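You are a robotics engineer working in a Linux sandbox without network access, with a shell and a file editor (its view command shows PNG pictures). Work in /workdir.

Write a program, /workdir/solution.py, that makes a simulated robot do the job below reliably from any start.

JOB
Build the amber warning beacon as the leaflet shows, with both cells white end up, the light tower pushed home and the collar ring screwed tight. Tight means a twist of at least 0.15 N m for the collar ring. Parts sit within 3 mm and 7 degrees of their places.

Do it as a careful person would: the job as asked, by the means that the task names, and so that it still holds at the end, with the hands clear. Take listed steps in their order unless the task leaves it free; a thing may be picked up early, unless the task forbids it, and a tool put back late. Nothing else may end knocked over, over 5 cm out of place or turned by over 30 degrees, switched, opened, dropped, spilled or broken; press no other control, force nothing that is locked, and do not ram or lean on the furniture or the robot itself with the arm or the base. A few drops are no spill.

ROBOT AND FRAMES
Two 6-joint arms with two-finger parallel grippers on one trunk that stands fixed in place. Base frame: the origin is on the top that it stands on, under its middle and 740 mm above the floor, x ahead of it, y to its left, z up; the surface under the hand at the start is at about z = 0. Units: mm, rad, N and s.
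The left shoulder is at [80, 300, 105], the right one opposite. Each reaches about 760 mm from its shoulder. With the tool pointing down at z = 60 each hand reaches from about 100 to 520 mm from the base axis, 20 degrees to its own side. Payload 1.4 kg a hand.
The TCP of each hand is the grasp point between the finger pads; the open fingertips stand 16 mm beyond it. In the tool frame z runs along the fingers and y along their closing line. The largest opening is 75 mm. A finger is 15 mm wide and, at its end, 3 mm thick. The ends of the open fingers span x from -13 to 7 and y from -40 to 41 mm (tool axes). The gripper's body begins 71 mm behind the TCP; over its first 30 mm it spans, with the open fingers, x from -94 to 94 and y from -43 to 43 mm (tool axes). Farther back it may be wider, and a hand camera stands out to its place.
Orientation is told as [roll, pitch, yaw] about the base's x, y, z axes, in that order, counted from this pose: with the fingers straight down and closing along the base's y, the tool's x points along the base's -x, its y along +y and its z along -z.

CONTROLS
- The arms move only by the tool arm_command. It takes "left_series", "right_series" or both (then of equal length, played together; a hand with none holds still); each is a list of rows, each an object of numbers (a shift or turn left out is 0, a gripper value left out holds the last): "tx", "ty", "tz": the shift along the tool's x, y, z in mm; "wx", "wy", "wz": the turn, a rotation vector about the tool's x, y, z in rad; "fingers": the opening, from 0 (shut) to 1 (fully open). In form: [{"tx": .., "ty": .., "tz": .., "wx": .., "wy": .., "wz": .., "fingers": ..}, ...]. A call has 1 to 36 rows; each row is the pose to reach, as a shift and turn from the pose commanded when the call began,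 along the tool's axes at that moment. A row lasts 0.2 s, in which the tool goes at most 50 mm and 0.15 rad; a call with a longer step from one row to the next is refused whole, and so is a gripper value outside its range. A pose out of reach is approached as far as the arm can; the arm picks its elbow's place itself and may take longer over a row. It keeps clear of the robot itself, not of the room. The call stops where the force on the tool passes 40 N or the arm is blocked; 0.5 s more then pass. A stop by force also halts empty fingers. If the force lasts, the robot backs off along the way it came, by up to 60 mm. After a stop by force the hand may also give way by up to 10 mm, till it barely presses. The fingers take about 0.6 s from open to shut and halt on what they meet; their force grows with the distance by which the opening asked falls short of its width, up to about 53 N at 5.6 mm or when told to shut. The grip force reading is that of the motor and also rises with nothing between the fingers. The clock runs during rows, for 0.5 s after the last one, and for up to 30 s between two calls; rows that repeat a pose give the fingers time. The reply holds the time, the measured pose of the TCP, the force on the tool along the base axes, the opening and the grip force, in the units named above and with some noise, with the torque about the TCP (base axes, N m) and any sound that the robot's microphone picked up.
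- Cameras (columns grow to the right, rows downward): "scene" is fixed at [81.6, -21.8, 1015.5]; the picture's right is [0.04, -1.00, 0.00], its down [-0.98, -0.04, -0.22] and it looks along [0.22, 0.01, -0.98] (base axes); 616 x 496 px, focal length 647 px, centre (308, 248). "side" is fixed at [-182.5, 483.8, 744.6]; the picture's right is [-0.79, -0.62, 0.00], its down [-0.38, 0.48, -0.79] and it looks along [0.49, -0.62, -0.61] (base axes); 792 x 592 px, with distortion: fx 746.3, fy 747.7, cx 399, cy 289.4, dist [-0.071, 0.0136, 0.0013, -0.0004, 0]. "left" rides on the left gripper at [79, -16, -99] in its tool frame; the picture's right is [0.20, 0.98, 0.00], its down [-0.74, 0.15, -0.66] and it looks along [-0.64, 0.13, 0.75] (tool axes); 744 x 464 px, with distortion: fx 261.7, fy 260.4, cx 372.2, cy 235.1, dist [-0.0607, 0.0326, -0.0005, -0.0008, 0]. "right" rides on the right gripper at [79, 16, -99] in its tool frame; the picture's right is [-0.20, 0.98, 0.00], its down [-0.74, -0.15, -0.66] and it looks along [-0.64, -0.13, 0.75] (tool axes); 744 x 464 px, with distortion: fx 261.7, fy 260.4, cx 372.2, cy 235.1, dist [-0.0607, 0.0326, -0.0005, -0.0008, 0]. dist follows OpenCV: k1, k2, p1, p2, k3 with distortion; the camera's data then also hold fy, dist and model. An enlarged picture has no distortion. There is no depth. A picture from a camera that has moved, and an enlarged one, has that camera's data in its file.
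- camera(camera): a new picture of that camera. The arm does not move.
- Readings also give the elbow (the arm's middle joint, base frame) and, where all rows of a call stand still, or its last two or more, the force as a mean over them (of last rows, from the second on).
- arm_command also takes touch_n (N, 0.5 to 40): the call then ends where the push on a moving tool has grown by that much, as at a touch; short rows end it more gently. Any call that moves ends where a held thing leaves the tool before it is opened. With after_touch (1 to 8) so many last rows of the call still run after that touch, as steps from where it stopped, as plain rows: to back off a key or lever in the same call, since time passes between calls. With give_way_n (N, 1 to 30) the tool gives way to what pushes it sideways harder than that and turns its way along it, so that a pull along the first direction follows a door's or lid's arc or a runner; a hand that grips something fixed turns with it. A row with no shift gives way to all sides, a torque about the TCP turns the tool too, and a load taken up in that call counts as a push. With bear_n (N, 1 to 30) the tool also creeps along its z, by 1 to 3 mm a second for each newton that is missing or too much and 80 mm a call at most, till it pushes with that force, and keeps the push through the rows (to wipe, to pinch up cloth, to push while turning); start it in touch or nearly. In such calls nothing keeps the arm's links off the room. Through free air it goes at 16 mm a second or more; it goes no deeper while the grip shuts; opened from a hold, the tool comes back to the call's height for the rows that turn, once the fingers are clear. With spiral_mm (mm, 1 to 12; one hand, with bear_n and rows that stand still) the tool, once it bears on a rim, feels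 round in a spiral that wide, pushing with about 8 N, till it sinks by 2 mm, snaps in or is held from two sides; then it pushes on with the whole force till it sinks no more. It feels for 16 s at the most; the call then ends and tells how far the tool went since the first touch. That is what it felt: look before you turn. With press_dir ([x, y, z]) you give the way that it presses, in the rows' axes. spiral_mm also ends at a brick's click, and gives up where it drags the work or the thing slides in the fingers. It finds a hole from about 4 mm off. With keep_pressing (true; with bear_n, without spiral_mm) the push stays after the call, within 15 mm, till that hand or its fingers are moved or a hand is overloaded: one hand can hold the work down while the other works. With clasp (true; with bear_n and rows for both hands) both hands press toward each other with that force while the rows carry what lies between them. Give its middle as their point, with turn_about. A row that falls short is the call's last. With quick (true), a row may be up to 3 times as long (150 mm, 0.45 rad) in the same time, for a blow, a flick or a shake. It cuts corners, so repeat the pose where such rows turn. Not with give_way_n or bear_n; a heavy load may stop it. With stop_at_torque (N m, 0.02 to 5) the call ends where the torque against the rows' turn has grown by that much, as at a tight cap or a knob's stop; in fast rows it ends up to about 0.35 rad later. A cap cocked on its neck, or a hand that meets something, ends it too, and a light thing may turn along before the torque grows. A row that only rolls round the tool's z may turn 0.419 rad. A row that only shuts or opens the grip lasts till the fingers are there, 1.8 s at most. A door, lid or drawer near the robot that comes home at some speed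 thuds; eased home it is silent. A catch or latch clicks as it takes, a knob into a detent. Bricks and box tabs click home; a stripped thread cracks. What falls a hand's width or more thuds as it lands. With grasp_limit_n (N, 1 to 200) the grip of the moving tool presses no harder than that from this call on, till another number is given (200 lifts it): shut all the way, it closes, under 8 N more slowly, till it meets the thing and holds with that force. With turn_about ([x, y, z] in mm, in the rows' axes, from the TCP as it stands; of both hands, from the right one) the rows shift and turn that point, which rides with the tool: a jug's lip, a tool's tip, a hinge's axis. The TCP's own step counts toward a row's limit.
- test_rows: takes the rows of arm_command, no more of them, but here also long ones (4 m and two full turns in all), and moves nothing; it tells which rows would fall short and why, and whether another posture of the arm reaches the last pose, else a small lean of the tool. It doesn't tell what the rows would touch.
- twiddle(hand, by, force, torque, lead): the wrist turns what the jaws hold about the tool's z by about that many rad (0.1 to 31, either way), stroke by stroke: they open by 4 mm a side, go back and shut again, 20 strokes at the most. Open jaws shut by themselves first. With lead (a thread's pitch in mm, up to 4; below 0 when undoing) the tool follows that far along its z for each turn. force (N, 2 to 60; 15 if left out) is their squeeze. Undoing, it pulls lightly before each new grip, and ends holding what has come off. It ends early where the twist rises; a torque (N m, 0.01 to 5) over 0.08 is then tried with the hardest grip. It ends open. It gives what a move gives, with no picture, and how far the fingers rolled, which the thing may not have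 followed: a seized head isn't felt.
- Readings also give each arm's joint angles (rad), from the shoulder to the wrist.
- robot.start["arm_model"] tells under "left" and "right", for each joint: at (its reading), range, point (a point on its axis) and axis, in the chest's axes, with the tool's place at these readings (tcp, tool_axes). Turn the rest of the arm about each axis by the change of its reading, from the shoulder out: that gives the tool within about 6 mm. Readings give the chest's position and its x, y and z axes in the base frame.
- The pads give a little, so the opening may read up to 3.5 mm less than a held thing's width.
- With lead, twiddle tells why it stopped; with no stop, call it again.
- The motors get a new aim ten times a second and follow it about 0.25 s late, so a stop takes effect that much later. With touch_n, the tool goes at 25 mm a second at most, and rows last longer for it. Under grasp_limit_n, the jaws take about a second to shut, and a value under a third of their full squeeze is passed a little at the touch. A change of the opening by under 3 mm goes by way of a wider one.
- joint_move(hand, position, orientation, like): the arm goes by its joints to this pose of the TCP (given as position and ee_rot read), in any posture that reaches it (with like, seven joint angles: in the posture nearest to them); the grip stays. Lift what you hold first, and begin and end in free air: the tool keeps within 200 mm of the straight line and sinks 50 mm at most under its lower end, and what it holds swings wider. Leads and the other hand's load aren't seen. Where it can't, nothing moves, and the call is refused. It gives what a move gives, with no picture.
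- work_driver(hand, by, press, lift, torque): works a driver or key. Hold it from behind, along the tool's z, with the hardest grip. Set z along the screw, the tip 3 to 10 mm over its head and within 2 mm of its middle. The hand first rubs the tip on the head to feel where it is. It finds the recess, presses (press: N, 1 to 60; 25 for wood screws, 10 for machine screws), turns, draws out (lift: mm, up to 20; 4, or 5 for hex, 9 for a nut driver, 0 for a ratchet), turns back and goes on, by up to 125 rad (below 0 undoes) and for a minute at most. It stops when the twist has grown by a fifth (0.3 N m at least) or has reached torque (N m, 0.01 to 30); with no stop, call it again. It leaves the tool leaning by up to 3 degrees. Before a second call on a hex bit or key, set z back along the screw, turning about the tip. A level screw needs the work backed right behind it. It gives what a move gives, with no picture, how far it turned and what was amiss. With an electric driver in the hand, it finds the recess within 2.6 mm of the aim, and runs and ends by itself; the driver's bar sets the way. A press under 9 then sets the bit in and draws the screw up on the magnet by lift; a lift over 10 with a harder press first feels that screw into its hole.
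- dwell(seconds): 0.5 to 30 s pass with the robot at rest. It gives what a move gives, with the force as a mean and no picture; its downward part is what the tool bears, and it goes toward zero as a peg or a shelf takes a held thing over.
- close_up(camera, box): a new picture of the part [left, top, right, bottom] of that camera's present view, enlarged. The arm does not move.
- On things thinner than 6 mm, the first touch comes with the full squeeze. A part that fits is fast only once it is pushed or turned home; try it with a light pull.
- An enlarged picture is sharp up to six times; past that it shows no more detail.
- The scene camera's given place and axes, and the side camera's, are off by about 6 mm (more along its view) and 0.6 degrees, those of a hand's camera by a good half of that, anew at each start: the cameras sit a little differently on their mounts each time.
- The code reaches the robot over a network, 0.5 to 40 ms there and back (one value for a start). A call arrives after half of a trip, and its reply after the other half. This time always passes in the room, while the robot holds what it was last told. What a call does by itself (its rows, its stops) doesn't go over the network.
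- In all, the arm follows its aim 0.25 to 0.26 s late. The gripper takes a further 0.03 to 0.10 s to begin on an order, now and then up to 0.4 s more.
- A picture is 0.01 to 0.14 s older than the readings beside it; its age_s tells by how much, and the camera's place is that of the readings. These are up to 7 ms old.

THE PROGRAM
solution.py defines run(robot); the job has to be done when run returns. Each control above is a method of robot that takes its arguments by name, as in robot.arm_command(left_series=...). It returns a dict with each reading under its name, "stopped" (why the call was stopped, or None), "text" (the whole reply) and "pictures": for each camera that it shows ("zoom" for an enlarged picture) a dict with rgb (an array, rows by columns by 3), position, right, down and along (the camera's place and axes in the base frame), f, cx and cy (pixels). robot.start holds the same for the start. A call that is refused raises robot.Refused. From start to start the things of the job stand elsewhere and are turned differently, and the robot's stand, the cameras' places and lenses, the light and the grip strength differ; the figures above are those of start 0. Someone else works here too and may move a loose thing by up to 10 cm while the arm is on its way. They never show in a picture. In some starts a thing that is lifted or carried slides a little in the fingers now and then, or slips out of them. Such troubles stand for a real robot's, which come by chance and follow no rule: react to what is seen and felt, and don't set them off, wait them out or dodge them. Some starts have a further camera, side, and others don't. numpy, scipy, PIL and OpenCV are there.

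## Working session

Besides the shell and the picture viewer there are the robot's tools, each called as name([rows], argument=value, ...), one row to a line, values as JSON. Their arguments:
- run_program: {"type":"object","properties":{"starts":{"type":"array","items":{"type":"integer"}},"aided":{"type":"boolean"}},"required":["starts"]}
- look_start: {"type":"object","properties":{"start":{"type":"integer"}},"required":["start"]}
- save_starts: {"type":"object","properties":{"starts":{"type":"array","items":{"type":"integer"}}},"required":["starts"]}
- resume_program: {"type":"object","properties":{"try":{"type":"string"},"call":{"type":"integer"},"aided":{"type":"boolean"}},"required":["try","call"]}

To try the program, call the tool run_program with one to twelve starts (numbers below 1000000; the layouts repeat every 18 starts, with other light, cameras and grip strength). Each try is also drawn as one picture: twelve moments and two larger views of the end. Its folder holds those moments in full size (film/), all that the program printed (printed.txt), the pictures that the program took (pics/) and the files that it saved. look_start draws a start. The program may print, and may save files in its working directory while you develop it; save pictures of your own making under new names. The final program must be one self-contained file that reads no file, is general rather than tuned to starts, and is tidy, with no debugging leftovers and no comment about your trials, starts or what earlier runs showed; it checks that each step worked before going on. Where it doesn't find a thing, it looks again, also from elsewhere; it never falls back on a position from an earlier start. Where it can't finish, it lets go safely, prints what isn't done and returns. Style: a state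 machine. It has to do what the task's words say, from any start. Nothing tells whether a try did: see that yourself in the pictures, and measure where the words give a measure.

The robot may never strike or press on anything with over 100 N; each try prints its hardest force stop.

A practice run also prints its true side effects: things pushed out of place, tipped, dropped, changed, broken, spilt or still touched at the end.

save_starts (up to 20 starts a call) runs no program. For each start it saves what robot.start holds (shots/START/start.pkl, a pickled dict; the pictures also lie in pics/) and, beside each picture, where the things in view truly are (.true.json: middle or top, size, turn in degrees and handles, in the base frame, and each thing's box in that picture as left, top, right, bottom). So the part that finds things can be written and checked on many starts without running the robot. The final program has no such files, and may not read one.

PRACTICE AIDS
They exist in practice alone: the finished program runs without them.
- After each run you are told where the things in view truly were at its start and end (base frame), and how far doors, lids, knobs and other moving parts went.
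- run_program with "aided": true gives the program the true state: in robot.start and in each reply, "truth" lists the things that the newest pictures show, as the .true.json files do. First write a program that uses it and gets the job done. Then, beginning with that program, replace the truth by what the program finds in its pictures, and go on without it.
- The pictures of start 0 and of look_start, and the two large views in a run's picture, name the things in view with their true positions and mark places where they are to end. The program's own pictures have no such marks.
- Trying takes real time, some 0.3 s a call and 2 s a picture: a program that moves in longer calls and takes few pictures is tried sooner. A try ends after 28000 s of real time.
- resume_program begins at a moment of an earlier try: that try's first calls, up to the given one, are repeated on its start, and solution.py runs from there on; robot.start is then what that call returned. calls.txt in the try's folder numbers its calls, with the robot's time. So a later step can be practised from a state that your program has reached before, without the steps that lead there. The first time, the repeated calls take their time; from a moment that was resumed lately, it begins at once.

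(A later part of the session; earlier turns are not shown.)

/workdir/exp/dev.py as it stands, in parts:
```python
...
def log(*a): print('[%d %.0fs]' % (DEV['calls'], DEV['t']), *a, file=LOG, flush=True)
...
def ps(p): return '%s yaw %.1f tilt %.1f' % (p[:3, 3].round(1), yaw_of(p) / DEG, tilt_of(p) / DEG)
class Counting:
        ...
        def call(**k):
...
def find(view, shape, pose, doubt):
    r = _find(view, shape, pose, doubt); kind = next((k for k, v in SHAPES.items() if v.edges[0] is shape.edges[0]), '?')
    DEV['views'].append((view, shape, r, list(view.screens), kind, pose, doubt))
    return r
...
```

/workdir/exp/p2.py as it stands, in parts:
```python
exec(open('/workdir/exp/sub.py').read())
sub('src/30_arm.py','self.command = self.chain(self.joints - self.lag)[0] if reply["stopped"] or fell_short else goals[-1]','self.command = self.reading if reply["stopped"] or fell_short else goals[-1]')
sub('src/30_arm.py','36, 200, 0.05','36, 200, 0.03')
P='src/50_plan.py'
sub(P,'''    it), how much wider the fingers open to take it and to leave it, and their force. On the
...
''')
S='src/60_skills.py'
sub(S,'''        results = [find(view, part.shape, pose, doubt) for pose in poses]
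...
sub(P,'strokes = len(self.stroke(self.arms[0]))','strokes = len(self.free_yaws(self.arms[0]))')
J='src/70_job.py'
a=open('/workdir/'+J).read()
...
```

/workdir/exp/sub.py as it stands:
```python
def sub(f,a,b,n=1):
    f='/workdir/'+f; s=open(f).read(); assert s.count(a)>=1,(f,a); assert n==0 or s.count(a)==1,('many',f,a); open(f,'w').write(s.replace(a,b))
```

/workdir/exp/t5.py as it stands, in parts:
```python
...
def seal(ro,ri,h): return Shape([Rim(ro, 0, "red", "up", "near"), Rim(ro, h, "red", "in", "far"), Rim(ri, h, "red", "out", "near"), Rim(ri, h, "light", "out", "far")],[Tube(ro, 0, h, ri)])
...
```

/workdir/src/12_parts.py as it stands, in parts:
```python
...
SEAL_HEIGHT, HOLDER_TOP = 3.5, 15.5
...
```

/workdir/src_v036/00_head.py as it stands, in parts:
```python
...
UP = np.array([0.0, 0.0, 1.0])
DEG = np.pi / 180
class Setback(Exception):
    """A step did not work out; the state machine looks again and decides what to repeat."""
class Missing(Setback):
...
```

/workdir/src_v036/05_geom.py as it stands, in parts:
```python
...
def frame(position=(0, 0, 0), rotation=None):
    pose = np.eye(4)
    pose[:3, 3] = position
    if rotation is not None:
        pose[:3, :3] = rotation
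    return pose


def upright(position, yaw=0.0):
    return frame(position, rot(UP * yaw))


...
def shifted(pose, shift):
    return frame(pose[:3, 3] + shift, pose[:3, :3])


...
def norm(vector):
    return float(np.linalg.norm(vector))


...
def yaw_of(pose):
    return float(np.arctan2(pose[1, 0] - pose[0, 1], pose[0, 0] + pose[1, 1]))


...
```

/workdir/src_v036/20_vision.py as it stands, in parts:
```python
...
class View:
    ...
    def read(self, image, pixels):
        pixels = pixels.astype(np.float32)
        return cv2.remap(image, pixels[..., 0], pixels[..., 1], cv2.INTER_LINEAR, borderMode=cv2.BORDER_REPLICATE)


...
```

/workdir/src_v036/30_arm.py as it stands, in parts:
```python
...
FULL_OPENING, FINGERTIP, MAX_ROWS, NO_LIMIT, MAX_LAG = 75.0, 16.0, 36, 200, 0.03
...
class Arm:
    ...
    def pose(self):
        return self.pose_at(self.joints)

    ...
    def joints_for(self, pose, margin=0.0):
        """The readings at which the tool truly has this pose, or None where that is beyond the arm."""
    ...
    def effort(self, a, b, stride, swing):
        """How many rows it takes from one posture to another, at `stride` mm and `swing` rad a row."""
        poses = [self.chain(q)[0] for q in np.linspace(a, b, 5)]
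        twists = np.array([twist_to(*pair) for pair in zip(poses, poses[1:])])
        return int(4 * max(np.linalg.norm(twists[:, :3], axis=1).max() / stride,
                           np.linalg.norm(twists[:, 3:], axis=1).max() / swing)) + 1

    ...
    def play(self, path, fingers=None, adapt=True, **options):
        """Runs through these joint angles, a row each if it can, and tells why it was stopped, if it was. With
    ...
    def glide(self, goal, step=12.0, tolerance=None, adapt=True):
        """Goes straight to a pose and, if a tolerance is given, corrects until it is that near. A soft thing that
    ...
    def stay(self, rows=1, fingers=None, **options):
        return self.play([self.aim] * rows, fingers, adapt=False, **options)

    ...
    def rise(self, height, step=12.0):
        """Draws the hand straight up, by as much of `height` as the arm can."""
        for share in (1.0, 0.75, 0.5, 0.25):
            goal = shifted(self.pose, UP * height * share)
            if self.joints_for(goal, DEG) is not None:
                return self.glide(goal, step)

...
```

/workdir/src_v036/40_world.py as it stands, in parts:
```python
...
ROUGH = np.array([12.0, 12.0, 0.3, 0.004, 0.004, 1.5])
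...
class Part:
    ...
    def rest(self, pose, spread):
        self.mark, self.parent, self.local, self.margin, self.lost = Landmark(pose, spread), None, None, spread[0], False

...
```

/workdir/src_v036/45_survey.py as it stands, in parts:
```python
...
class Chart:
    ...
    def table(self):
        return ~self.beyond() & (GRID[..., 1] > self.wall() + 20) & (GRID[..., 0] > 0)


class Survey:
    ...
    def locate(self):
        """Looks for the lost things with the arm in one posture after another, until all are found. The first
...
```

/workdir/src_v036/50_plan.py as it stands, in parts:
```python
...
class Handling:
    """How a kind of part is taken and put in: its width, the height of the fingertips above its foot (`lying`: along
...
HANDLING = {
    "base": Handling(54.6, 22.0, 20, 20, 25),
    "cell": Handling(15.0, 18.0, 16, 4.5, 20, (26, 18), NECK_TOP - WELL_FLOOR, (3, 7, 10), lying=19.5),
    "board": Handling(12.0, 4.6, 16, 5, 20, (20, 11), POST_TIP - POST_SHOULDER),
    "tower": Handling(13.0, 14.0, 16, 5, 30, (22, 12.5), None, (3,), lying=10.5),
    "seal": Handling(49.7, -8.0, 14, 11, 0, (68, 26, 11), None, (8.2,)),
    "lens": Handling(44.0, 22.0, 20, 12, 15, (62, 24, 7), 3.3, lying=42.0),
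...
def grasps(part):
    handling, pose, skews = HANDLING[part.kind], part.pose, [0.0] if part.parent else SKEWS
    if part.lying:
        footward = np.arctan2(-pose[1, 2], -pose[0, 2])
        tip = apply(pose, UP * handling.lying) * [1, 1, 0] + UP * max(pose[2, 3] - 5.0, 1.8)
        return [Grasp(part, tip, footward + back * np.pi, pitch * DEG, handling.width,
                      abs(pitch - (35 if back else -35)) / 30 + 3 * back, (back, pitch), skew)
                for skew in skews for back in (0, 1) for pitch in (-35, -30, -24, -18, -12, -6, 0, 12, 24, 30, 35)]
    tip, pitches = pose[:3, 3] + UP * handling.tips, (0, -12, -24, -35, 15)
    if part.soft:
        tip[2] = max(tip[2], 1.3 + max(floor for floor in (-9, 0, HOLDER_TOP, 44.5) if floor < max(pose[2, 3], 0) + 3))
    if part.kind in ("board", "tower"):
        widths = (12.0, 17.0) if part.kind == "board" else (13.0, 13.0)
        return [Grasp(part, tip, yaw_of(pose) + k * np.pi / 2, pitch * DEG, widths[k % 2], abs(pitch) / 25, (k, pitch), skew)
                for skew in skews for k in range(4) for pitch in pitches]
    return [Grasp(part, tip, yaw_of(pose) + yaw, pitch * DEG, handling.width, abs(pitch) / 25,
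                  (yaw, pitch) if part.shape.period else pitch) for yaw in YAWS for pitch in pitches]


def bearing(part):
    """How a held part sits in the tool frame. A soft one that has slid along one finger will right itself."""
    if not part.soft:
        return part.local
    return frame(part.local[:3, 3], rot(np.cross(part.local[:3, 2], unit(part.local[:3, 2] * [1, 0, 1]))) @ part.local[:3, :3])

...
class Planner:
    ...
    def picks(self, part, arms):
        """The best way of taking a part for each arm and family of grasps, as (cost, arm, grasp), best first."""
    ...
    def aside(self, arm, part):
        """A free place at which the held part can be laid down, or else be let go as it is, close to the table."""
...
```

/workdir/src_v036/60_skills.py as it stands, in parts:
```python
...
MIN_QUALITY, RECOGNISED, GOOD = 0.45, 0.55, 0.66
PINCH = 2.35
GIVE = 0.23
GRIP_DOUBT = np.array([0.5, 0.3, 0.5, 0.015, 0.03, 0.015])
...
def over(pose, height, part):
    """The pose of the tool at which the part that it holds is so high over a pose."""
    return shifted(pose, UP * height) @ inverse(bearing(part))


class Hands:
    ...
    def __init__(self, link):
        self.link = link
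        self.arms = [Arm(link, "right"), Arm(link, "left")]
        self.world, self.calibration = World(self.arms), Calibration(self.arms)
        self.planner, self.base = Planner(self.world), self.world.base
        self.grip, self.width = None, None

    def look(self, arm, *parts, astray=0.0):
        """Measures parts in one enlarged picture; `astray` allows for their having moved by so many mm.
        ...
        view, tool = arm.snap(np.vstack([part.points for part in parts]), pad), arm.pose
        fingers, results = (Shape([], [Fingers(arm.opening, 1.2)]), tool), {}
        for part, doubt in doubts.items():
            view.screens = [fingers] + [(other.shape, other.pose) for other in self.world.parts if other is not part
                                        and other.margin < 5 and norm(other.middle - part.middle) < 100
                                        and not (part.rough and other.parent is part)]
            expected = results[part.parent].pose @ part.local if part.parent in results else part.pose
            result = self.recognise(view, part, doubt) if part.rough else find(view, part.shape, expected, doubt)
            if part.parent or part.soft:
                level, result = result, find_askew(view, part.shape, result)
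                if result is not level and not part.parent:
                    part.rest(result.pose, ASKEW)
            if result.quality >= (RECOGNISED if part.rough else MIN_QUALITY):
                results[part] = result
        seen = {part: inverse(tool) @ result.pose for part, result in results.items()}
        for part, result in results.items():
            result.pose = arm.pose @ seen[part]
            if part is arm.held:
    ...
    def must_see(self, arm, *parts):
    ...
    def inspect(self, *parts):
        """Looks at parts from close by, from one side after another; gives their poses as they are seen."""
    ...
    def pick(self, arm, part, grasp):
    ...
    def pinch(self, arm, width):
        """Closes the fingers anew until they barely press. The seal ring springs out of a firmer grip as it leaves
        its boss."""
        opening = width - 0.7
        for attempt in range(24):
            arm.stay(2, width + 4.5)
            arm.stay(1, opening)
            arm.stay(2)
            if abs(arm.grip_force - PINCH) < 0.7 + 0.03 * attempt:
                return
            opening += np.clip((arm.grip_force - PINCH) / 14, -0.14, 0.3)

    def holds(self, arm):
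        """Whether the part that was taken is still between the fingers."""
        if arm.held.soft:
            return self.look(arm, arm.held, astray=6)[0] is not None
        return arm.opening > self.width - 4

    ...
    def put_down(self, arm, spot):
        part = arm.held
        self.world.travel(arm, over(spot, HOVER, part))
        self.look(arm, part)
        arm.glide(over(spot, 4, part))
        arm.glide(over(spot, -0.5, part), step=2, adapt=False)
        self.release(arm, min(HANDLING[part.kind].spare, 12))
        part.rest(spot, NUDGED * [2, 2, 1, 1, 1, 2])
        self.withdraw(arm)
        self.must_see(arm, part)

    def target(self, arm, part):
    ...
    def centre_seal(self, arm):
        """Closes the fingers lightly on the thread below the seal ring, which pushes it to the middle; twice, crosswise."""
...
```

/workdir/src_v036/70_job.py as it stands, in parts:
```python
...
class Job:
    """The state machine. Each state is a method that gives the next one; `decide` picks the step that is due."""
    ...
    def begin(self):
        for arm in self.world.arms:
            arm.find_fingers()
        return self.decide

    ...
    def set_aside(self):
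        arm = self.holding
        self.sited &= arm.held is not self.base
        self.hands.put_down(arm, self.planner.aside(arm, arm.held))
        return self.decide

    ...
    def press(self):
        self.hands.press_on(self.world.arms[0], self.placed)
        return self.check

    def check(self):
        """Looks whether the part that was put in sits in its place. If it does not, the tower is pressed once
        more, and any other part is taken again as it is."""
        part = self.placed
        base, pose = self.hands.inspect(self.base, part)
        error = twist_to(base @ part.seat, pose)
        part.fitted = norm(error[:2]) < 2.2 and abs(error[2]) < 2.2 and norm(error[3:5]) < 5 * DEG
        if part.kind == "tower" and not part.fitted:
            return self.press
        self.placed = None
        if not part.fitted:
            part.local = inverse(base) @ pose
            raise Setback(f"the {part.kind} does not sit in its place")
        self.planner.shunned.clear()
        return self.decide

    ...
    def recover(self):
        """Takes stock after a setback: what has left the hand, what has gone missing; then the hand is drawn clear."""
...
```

```bash
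cd /workdir
python - <<'E'
exec(open('exp/sub.py').read())
f='src/60_skills.py'
sub(f,'PINCH = 2.35\n','PINCH = 0.95\n')
sub(f,'self.grip, self.width = None, None','self.grip, self.width, self.pinched = None, None, HANDLING["seal"].width - 0.7')
sub(f,'''        if part.soft:
            arm.rise(40, step=45)
        else:
            arm.rise(grasp.rise, step=8)
        self.must_see(arm, part)
''','''        if part.soft:
            self.try_hold(arm, part)
        else:
            arm.rise(grasp.rise, step=8)
            self.must_see(arm, part)

    def try_hold(self, arm, part):
        """Lifts the seal ring a little, and puts it back if it has slid down the fingers."""
        spot, depth = upright(part.pose[:3, 3], yaw_of(part.pose)), part.local[2, 3]
        arm.rise(16, step=45)
        self.must_see(arm, part)
        if part.local[2, 3] > depth + 2.5:
            self.lower(arm, spot)
            raise Setback(f"the {part.kind} slid in the fingers")
''')
sub(f,'''        """Closes the fingers anew until they barely press. The seal ring springs out of a firmer grip as it leaves
        its boss."""
        opening = width - 0.7
        for attempt in range(24):
            arm.stay(2, width + 4.5)
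            arm.stay(1, opening)
            arm.stay(2)
            if abs(arm.grip_force - PINCH) < 0.7 + 0.03 * attempt:
                return
            opening += np.clip((arm.grip_force - PINCH) / 14, -0.14, 0.3)
''','''        """Closes the fingers anew until they barely press; the seal ring squashes and slides out of a firmer grip."""
        for attempt in range(24):
            arm.stay(2, width + 4.5)
            forces = []
            for fingers in (self.pinched, None, None):
                arm.stay(1, fingers)
                forces.append(arm.grip_force)
            force = np.mean(forces[1:])
            if PINCH - 0.55 < force < PINCH + 0.55 + 0.03 * attempt and forces[0] < force + 1:
                return
            self.pinched = np.clip(self.pinched + np.clip((force - PINCH) / 11, -0.1, 0.3), width - 2.2, width + 0.8)
''')
sub(f,'''        self.look(arm, part)
        arm.glide(over(spot, 4, part))
''','''        self.look(arm, part)
        arm.glide(over(spot, 4, part))
        self.lower(arm, spot)

    def lower(self, arm, spot):
        """Sets the held part down on a spot close below it."""
        part = arm.held
''')
sub(f,'''            if part.parent or part.soft:
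                level, result''','''            if part.soft and part is arm.held and result.quality < 0.9:
                slid = [find(view, part.shape, shifted(expected, -UP * drop), doubt) for drop in (4, 8, 12)]
                result = max([result, *slid], key=lambda result: result.quality)
            if part.parent or part.soft:
                level, result''')
sub(f,'''            return self.look(arm, arm.held, astray=6)[0] is not None''','''            return self.look(arm, arm.held, astray=6)[0] is not None and arm.held.local[2, 3] < FINGERTIP + SEAL_HEIGHT + 1''')
sub('src/50_plan.py','Handling(49.7, -8.0,','Handling(49.7, -6.3,')
sub('src/50_plan.py','None, (8.2,))','None, (7.0,))')
sub('src/70_job.py','norm(error[:2]) < 2.2 and abs(error[2]) < 2.2 and norm(error[3:5]) < 5 * DEG','norm(error[:2]) < 2.8 and -4 < error[2] < 2.2 and norm(error[3:5]) < 7 * DEG')
E
cat > exp/e11.py <<'E'
def run(robot):
    job=Job(Counting(robot)); H=job.hands; arm=H.arms[0]; seal=job.world.part('seal'); link=H.link
    def slide(d0):
        got,=H.look(arm,seal,astray=3)
        if got is None: raise Missing(seal)
        return '%.1f(%.1f)'%(seal.local[2,3]-d0,arm.grip_force)
    def tour(stride,swing):
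        here=arm.pose; c=seal.pose[:3,3]; path=[arm.joints]
        for p in (shifted(here,UP*50),shifted(upright(c,0.5)@frame(-c)@here,[15,15,70]),shifted(upright(c,-0.5)@frame(-c)@here,[-15,-15,70]),shifted(here,UP*50),here):
            q=arm.joints_for(p)
            if q is not None: path+=list(np.linspace(path[-1],q,arm.effort(path[-1],q,stride,swing)+1)[1:])
        arm.play(path[1:])
    try:
        job.begin(); T=robot.start['truth']; T=T['things'] if isinstance(T,dict) else T
        job.survey.locate(); H.inspect(seal); H.inspect(job.world.holder)
        home=upright(seal.pose[:3,3],0); table=None; rng=np.random.default_rng(3)
        for n in range(13):
            out=[]
            try:
                if seal.lost: job.survey.locate()
                if seal.rough: H.inspect(seal)
                where=ps(seal.pose); cost,_,grasp=H.planner.picks(seal,[arm])[0]; c0=DEV['calls']; out.append('from %s cost %.1f'%(where,cost))
                if cost==np.inf: log('RES no grasp',where); break
                H.pick(arm,seal,grasp); d0=H.grip[2,3]; out.append('calls %d depth %.1f f %.1f'%(DEV['calls']-c0,16-d0,arm.grip_force))
                for k in rng.permutation(3):
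                    if k==0: link.call('dwell',seconds=8)
                    if k==1: tour(8,0.04)
                    if k==2: tour(30,0.12)
                    out.append(('still','gentle','normal')[k]+' '+slide(d0)); d0=seal.local[2,3]
                    if d0>15 and seal.pose[2,3]>33: break
                if n<6: H.put_down(arm,upright(home[:3,3],yaw_of(seal.pose)))
                else:
                    if table is None: table=H.planner.aside(arm,seal); table[2,3]=max(16-seal.local[2,3]+1.3,0)
                    H.put_down(arm,table); table[2,3]=0; seal.rest(seal.pose,ROUGH)
            except Setback as e:
                out.append('SETBACK %s'%e); job.setback=e
                try: job.recover()
                except Setback as e: out.append('AGAIN %s'%e)
                if arm.held:
                    try: job.set_aside()
                    except Setback as e: out.append('ASIDE %s'%e); job.setback=e; job.recover()
            log('RES',' | '.join(out))
    except Exception: log(traceback.format_exc()); print(traceback.format_exc()[-300:])
E
./build.sh exp/dev.py exp/e11.py
```

```text
2510 solution.py
```

run_program(starts=[146,10], aided=true)

```text
start 146: the program ran to its end; ended at 746 s after 579 calls; force stops 0; side effects: none; picture: runs/040_start146/film.png
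truly, at the start (base frame, mm): beacon base middle [307.0, -328.0, 37.0], turned -73.0 degrees; blue cell middle [472.0, -148.0, 14.0], turned 168.0 degrees; round flasher board middle [353.0, -83.0, 6.0], turned -21.0 degrees; seal ring middle [296.0, -224.0, 27.0], turned 85.0 degrees; amber lens middle [265.0, -416.0, 31.0], turned 176.0 degrees; light tower middle [384.0, -449.0, 7.0], turned 46.0 degrees; collar ring middle [192.0, -312.0, 10.0], turned -55.0 degrees; parts holder middle [334.0, -228.0, 15.0], turned -95.0 degrees; red lens middle [388.0, 160.0, 22.0], turned -94.0 degrees; light bar base middle [273.0, 205.0, 16.0], turned -90.0 degrees; leaflet middle [539.0, -443.0, 133.0], turned -94.0 degrees; leaflet middle [617.0, 205.0, 133.0], turned -90.0 degrees; flasher board middle [416.0, 64.0, 21.0], turned -90.0 degrees; flasher board middle [372.0, 64.0, 21.0], turned -90.0 degrees; parts holder middle [393.0, 40.0, 10.0], turned -90.0 degrees; flasher board middle [416.0, 16.0, 21.0], turned -90.0 degrees
truly, at the end (base frame, mm): beacon base middle [307.0, -328.0, 37.0], turned -73.0 degrees; blue cell middle [472.0, -148.0, 14.0], turned 168.0 degrees; round flasher board middle [353.0, -83.0, 6.0], turned -21.0 degrees; seal ring middle [305.0, -103.0, 2.0], turned 139.0 degrees; amber lens middle [265.0, -416.0, 31.0], turned 176.0 degrees; light tower middle [384.0, -449.0, 7.0], turned 46.0 degrees; collar ring middle [192.0, -312.0, 10.0], turned -55.0 degrees; parts holder middle [332.0, -228.0, 15.0], turned -95.0 degrees; flasher board middle [372.0, 16.0, 21.0], turned -90.0 degrees; speaker middle [273.0, 40.0, 9.0], turned 90.0 degrees; red lens middle [388.0, 160.0, 22.0], turned -94.0 degrees; flasher board middle [416.0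, 16.0, 21.0], turned -90.0 degrees; parts holder middle [393.0, 40.0, 10.0], turned -90.0 degrees; light bar base middle [273.0, 205.0, 16.0], turned -90.0 degrees; flasher board middle [372.0, 64.0, 21.0], turned -90.0 degrees; flasher board middle [416.0, 64.0, 21.0], turned -90.0 degrees

start 10: the program ran to its end; ended at 735 s after 571 calls; force stops 0; side effects: none; picture: runs/040_start10/film.png
truly, at the start (base frame, mm): beacon base middle [203.0, -420.0, 37.0], turned 20.0 degrees; blue cell middle [363.0, -70.0, 14.0], turned -124.0 degrees; blue cell middle [228.0, -169.0, 14.0], turned -173.0 degrees; round flasher board middle [380.0, -324.0, 6.0], turned 123.0 degrees; seal ring middle [304.0, -168.0, 27.0], turned 61.0 degrees; amber lens middle [302.0, -306.0, 31.0], turned 14.0 degrees; light tower middle [339.0, -447.0, 7.0], turned -161.0 degrees; collar ring middle [410.0, -428.0, 10.0], turned -65.0 degrees; red lens middle [388.0, 260.0, 22.0], turned -94.0 degrees; light bar base middle [273.0, 305.0, 16.0], turned -90.0 degrees; flasher board middle [416.0, 164.0, 21.0], turned -90.0 degrees; flasher board middle [372.0, 164.0, 21.0], turned -90.0 degrees; parts holder middle [338.0, -187.0, 15.0], turned -119.0 degrees; parts holder middle [393.0, 140.0, 10.0], turned -90.0 degrees; flasher board middle [416.0, 116.0, 21.0], turned -90.0 degrees; flasher board middle [372.0, 116.0, 21.0], turned -90.0 degrees
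truly, at the end (base frame, mm): beacon base middle [203.0, -420.0, 37.0], turned 20.0 degrees; blue cell middle [363.0, -70.0, 14.0], turned -124.0 degrees; blue cell middle [228.0, -169.0, 14.0], turned -173.0 degrees; round flasher board middle [380.0, -324.0, 6.0], turned 123.0 degrees; seal ring middle [389.0, -144.0, 2.0], turned 82.0 degrees; amber lens middle [302.0, -306.0, 31.0], turned 14.0 degrees; light tower middle [339.0, -447.0, 7.0], turned -161.0 degrees; collar ring middle [410.0, -428.0, 10.0], turned -65.0 degrees; parts holder middle [337.0, -187.0, 15.0], turned -119.0 degrees; red lens middle [388.0, 260.0, 22.0], turned -94.0 degrees; light bar base middle [273.0, 305.0, 16.0], turned -90.0 degrees; flasher board middle [416.0, 164.0, 21.0], turned -90.0 degrees; flasher board middle [372.0, 164.0, 21.0], turned -90.0 degrees; parts holder middle [393.0, 140.0, 10.0], turned -90.0 degrees; flasher board middle [416.0, 116.0, 21.0], turned -90.0 degrees; flasher board middle [372.0, 116.0, 21.0], turned -90.0 degrees
```

```bash
cd /workdir; for k in 146 10; do echo == $k; grep 'RES\|Error' runs/040_start$k/log.txt | sed 's/RES //; s/yaw [-0-9.]* //' | cut -c1-220; done
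```

```text
== 146
[111 170s] from [ 298.7 -226.8   25. ] tilt 0.0 cost 0.0 | calls 18 depth 6.9 f 1.0 | normal 0.0(1.2) | gentle -0.0(1.0) | still 0.0(1.1)
[145 220s] from [ 298.6 -226.6   25. ] tilt 0.0 cost 0.0 | calls 20 depth 4.5 f 0.9 | still 11.7(0.1) | normal 4.4(0.0) | gentle 1.4(0.1)
[164 234s] from [ 297.9 -227.6   25. ] tilt 0.0 cost 0.0 | SETBACK the seal slid in the fingers
[193 282s] from [ 296.  -226.6   25. ] tilt 0.1 cost 0.1 | calls 14 depth 5.8 f 0.6 | still 3.6(0.0) | gentle -0.0(0.9) | normal -0.0(0.6)
[229 321s] from [ 297.1 -228.    25.1] tilt 0.1 cost 0.1 | SETBACK the seal slid in the fingers
[285 391s] from [ 297.1 -227.2   25.2] tilt 0.1 cost 0.2 | calls 41 depth 6.7 f 0.3 | normal -0.0(0.4) | gentle -0.0(0.8) | still -0.0(0.4)
[340 436s] from [ 297.  -226.8   25.1] tilt 0.1 cost 0.2 | SETBACK the seal slid in the fingers
[378 500s] from [ 297.5 -227.2   24.9] tilt 0.1 cost 0.3 | calls 23 depth 6.5 f 1.3 | gentle -0.0(0.9) | still 0.1(1.5) | normal -0.3(0.7)
[425 564s] from [ 295.5 -135.3   -0. ] tilt 0.0 cost 0.2 | calls 30 depth -0.8 f 0.9 | gentle -0.1(1.3) | still 0.1(1.1) | normal -0.0(1.1)
[449 587s] from [ 295.  -134.2    0. ] tilt 0.0 cost 0.2 | calls 16 depth -1.5 f 0.4 | SETBACK the seal is not where it was expected
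[488 641s] from [ 307.4 -122.1    0. ] tilt 0.0 cost 0.5 | calls 22 depth -2.4 f 0.7 | still 0.4(0.6) | gentle 15.8(0.0) | normal 1.0(0.0) | SETBACK the seal is not where it was expected
[553 722s] from [ 310.4 -104.1   -0. ] tilt 0.0 cost 0.9 | calls 48 depth -3.7 f 1.5 | normal 15.0(0.1) | gentle 0.8(0.0) | still -0.2(0.0) | SETBACK the seal is not where it was expected
[579 746s] from [ 308.3 -106.4    0. ] tilt 0.0 cost 1.0 | SETBACK the seal slid in the fingers
== 10
[120 141s] from [ 301.8 -173.9   25. ] tilt 0.0 cost 0.0 | calls 18 depth 6.2 f 0.7 | normal 8.3(1.0) | gentle 5.7(0.1) | still -0.1(0.0) | SETBACK the seal is not where it was expected
[154 193s] from [ 311.8 -161.5   24.1] tilt 19.3 cost 0.0 | calls 17 depth 7.1 f 0.9 | still 0.0(1.0) | normal 0.0(0.5) | gentle 0.0(0.8)
[211 263s] from [ 301.5 -174.    25. ] tilt 0.2 cost 0.0 | calls 42 depth 5.2 f 0.7 | still -0.0(0.1) | gentle -0.0(0.0) | normal -0.0(0.2)
[280 345s] from [ 301.7 -174.    25. ] tilt 0.0 cost 0.0 | calls 54 depth 7.1 f 0.8 | normal -0.0(1.0) | gentle 3.4(0.5) | still -0.1(0.5)
[306 392s] from [ 300.8 -174.5   25.1] tilt 0.1 cost 0.0 | calls 12 depth 5.8 f 0.1 | gentle 16.0(0.0) | still -0.5(0.1) | normal 1.1(0.0)
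[358 457s] from [ 301.8 -174.1   24.9] tilt 0.0 cost 0.0 | calls 37 depth 6.1 f 0.7 | gentle -0.0(0.7) | still 0.0(0.1) | normal 0.1(0.1)
[414 539s] from [ 301.9 -173.8   24.9] tilt 0.0 cost 0.0 | calls 41 depth 7.0 f 0.7 | normal -0.1(0.4) | still 0.0(0.2) | gentle -0.0(0.1)
[448 588s] from [ 414.2 -134.9   -0. ] tilt 0.0 cost 0.1 | calls 18 depth -2.4 f 0.5 | still 8.9(0.1) | gentle 5.6(0.1) | normal 2.7(0.0)
[474 612s] from [ 413.  -133.9    0. ] tilt 0.0 cost 0.1 | SETBACK the seal slid in the fingers
[494 634s] from [ 412.3 -137.5   -0.2] tilt 0.0 cost 0.3 | calls 14 depth -1.4 f 0.7 | SETBACK the seal is not where it was expected
[518 655s] from [ 396.3 -149.7    0. ] tilt 0.0 cost 1.0 | SETBACK the seal slid in the fingers
[546 705s] from [ 394.  -149.    -0.2] tilt 0.0 cost 1.1 | calls 14 depth -2.8 f 0.0 | normal 11.5(0.1) | still -0.4(0.0) | gentle 2.9(0.0)
[571 735s] from [ 392.7 -150.1   -0. ] tilt 0.0 cost 1.3 | SETBACK the seal slid in the fingers
```

```bash
cd /workdir
grep -n 'soft\|bearing' src/*.py | cut -c1-170; sed -n 1,73p src/05_geom.py | grep -n 'def \|"""'
```

```text
src/30_arm.py:234:        """The aim at which the soft joints, held at `q`, push down on `point` and twist about the vertical."""
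src/30_arm.py:256:        """Goes straight to a pose and, if a tolerance is given, corrects until it is that near. A soft thing that
src/30_arm.py:260:            if stopped and not (self.held and self.held.soft and "left the tool" in stopped):
src/40_world.py:20:        self.kind, self.shape, self.soft = kind, SHAPES[kind], kind == "seal"
src/50_plan.py:50:    if part.soft:
src/50_plan.py:60:def bearing(part):
src/50_plan.py:61:    """How a held part sits in the tool frame. A soft one that has slid along one finger will right itself."""
src/50_plan.py:62:    if not part.soft:
src/50_plan.py:94:        skip = [part, self.world.holder] if part.soft and tool[2, 3] > FINGERTIP + 10 else [part]
src/60_skills.py:28:    return shifted(pose, UP * height) @ inverse(bearing(part))
src/60_skills.py:55:            if part.soft and part is arm.held and result.quality < 0.9:
src/60_skills.py:58:            if part.parent or part.soft:
src/60_skills.py:100:        if change @ weighed > 20 or arm.held.soft:
src/60_skills.py:162:        if part.soft:
src/60_skills.py:172:        if part.soft:
src/60_skills.py:207:        if arm.held.soft:
src/60_skills.py:259:            twist = twist_to(arm.pose @ bearing(part), shifted(target, UP * height))
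src/60_skills.py:275:        if part.soft:
src/60_skills.py:384:    told by how far the soft wrist trails its aim, less what it trails while the collar runs free."""
src/70_job.py:130:        cost, part.seat, release = self.planner.best_seat(arm, part, inverse(bearing(part)), arm.opening, gap=0.4)
3:def rot(vector):
7:def rotvec(matrix):
11:def frame(position=(0, 0, 0), rotation=None):
19:def upright(position, yaw=0.0):
23:def inverse(pose):
27:def apply(pose, points):
31:def shifted(pose, shift):
35:def nudged(pose, twist):
36:    """The pose shifted by twist[:3] and turned about its own origin by twist[3:], both in base axes."""
40:def twist_to(start, end):
44:def unit(vectors):
49:def norm(vector):
53:def wrapped(angle, period=2 * np.pi):
57:def yaw_of(pose):
61:def tilt_of(pose):
65:def first(items):
69:def orthonormal(matrix):
```

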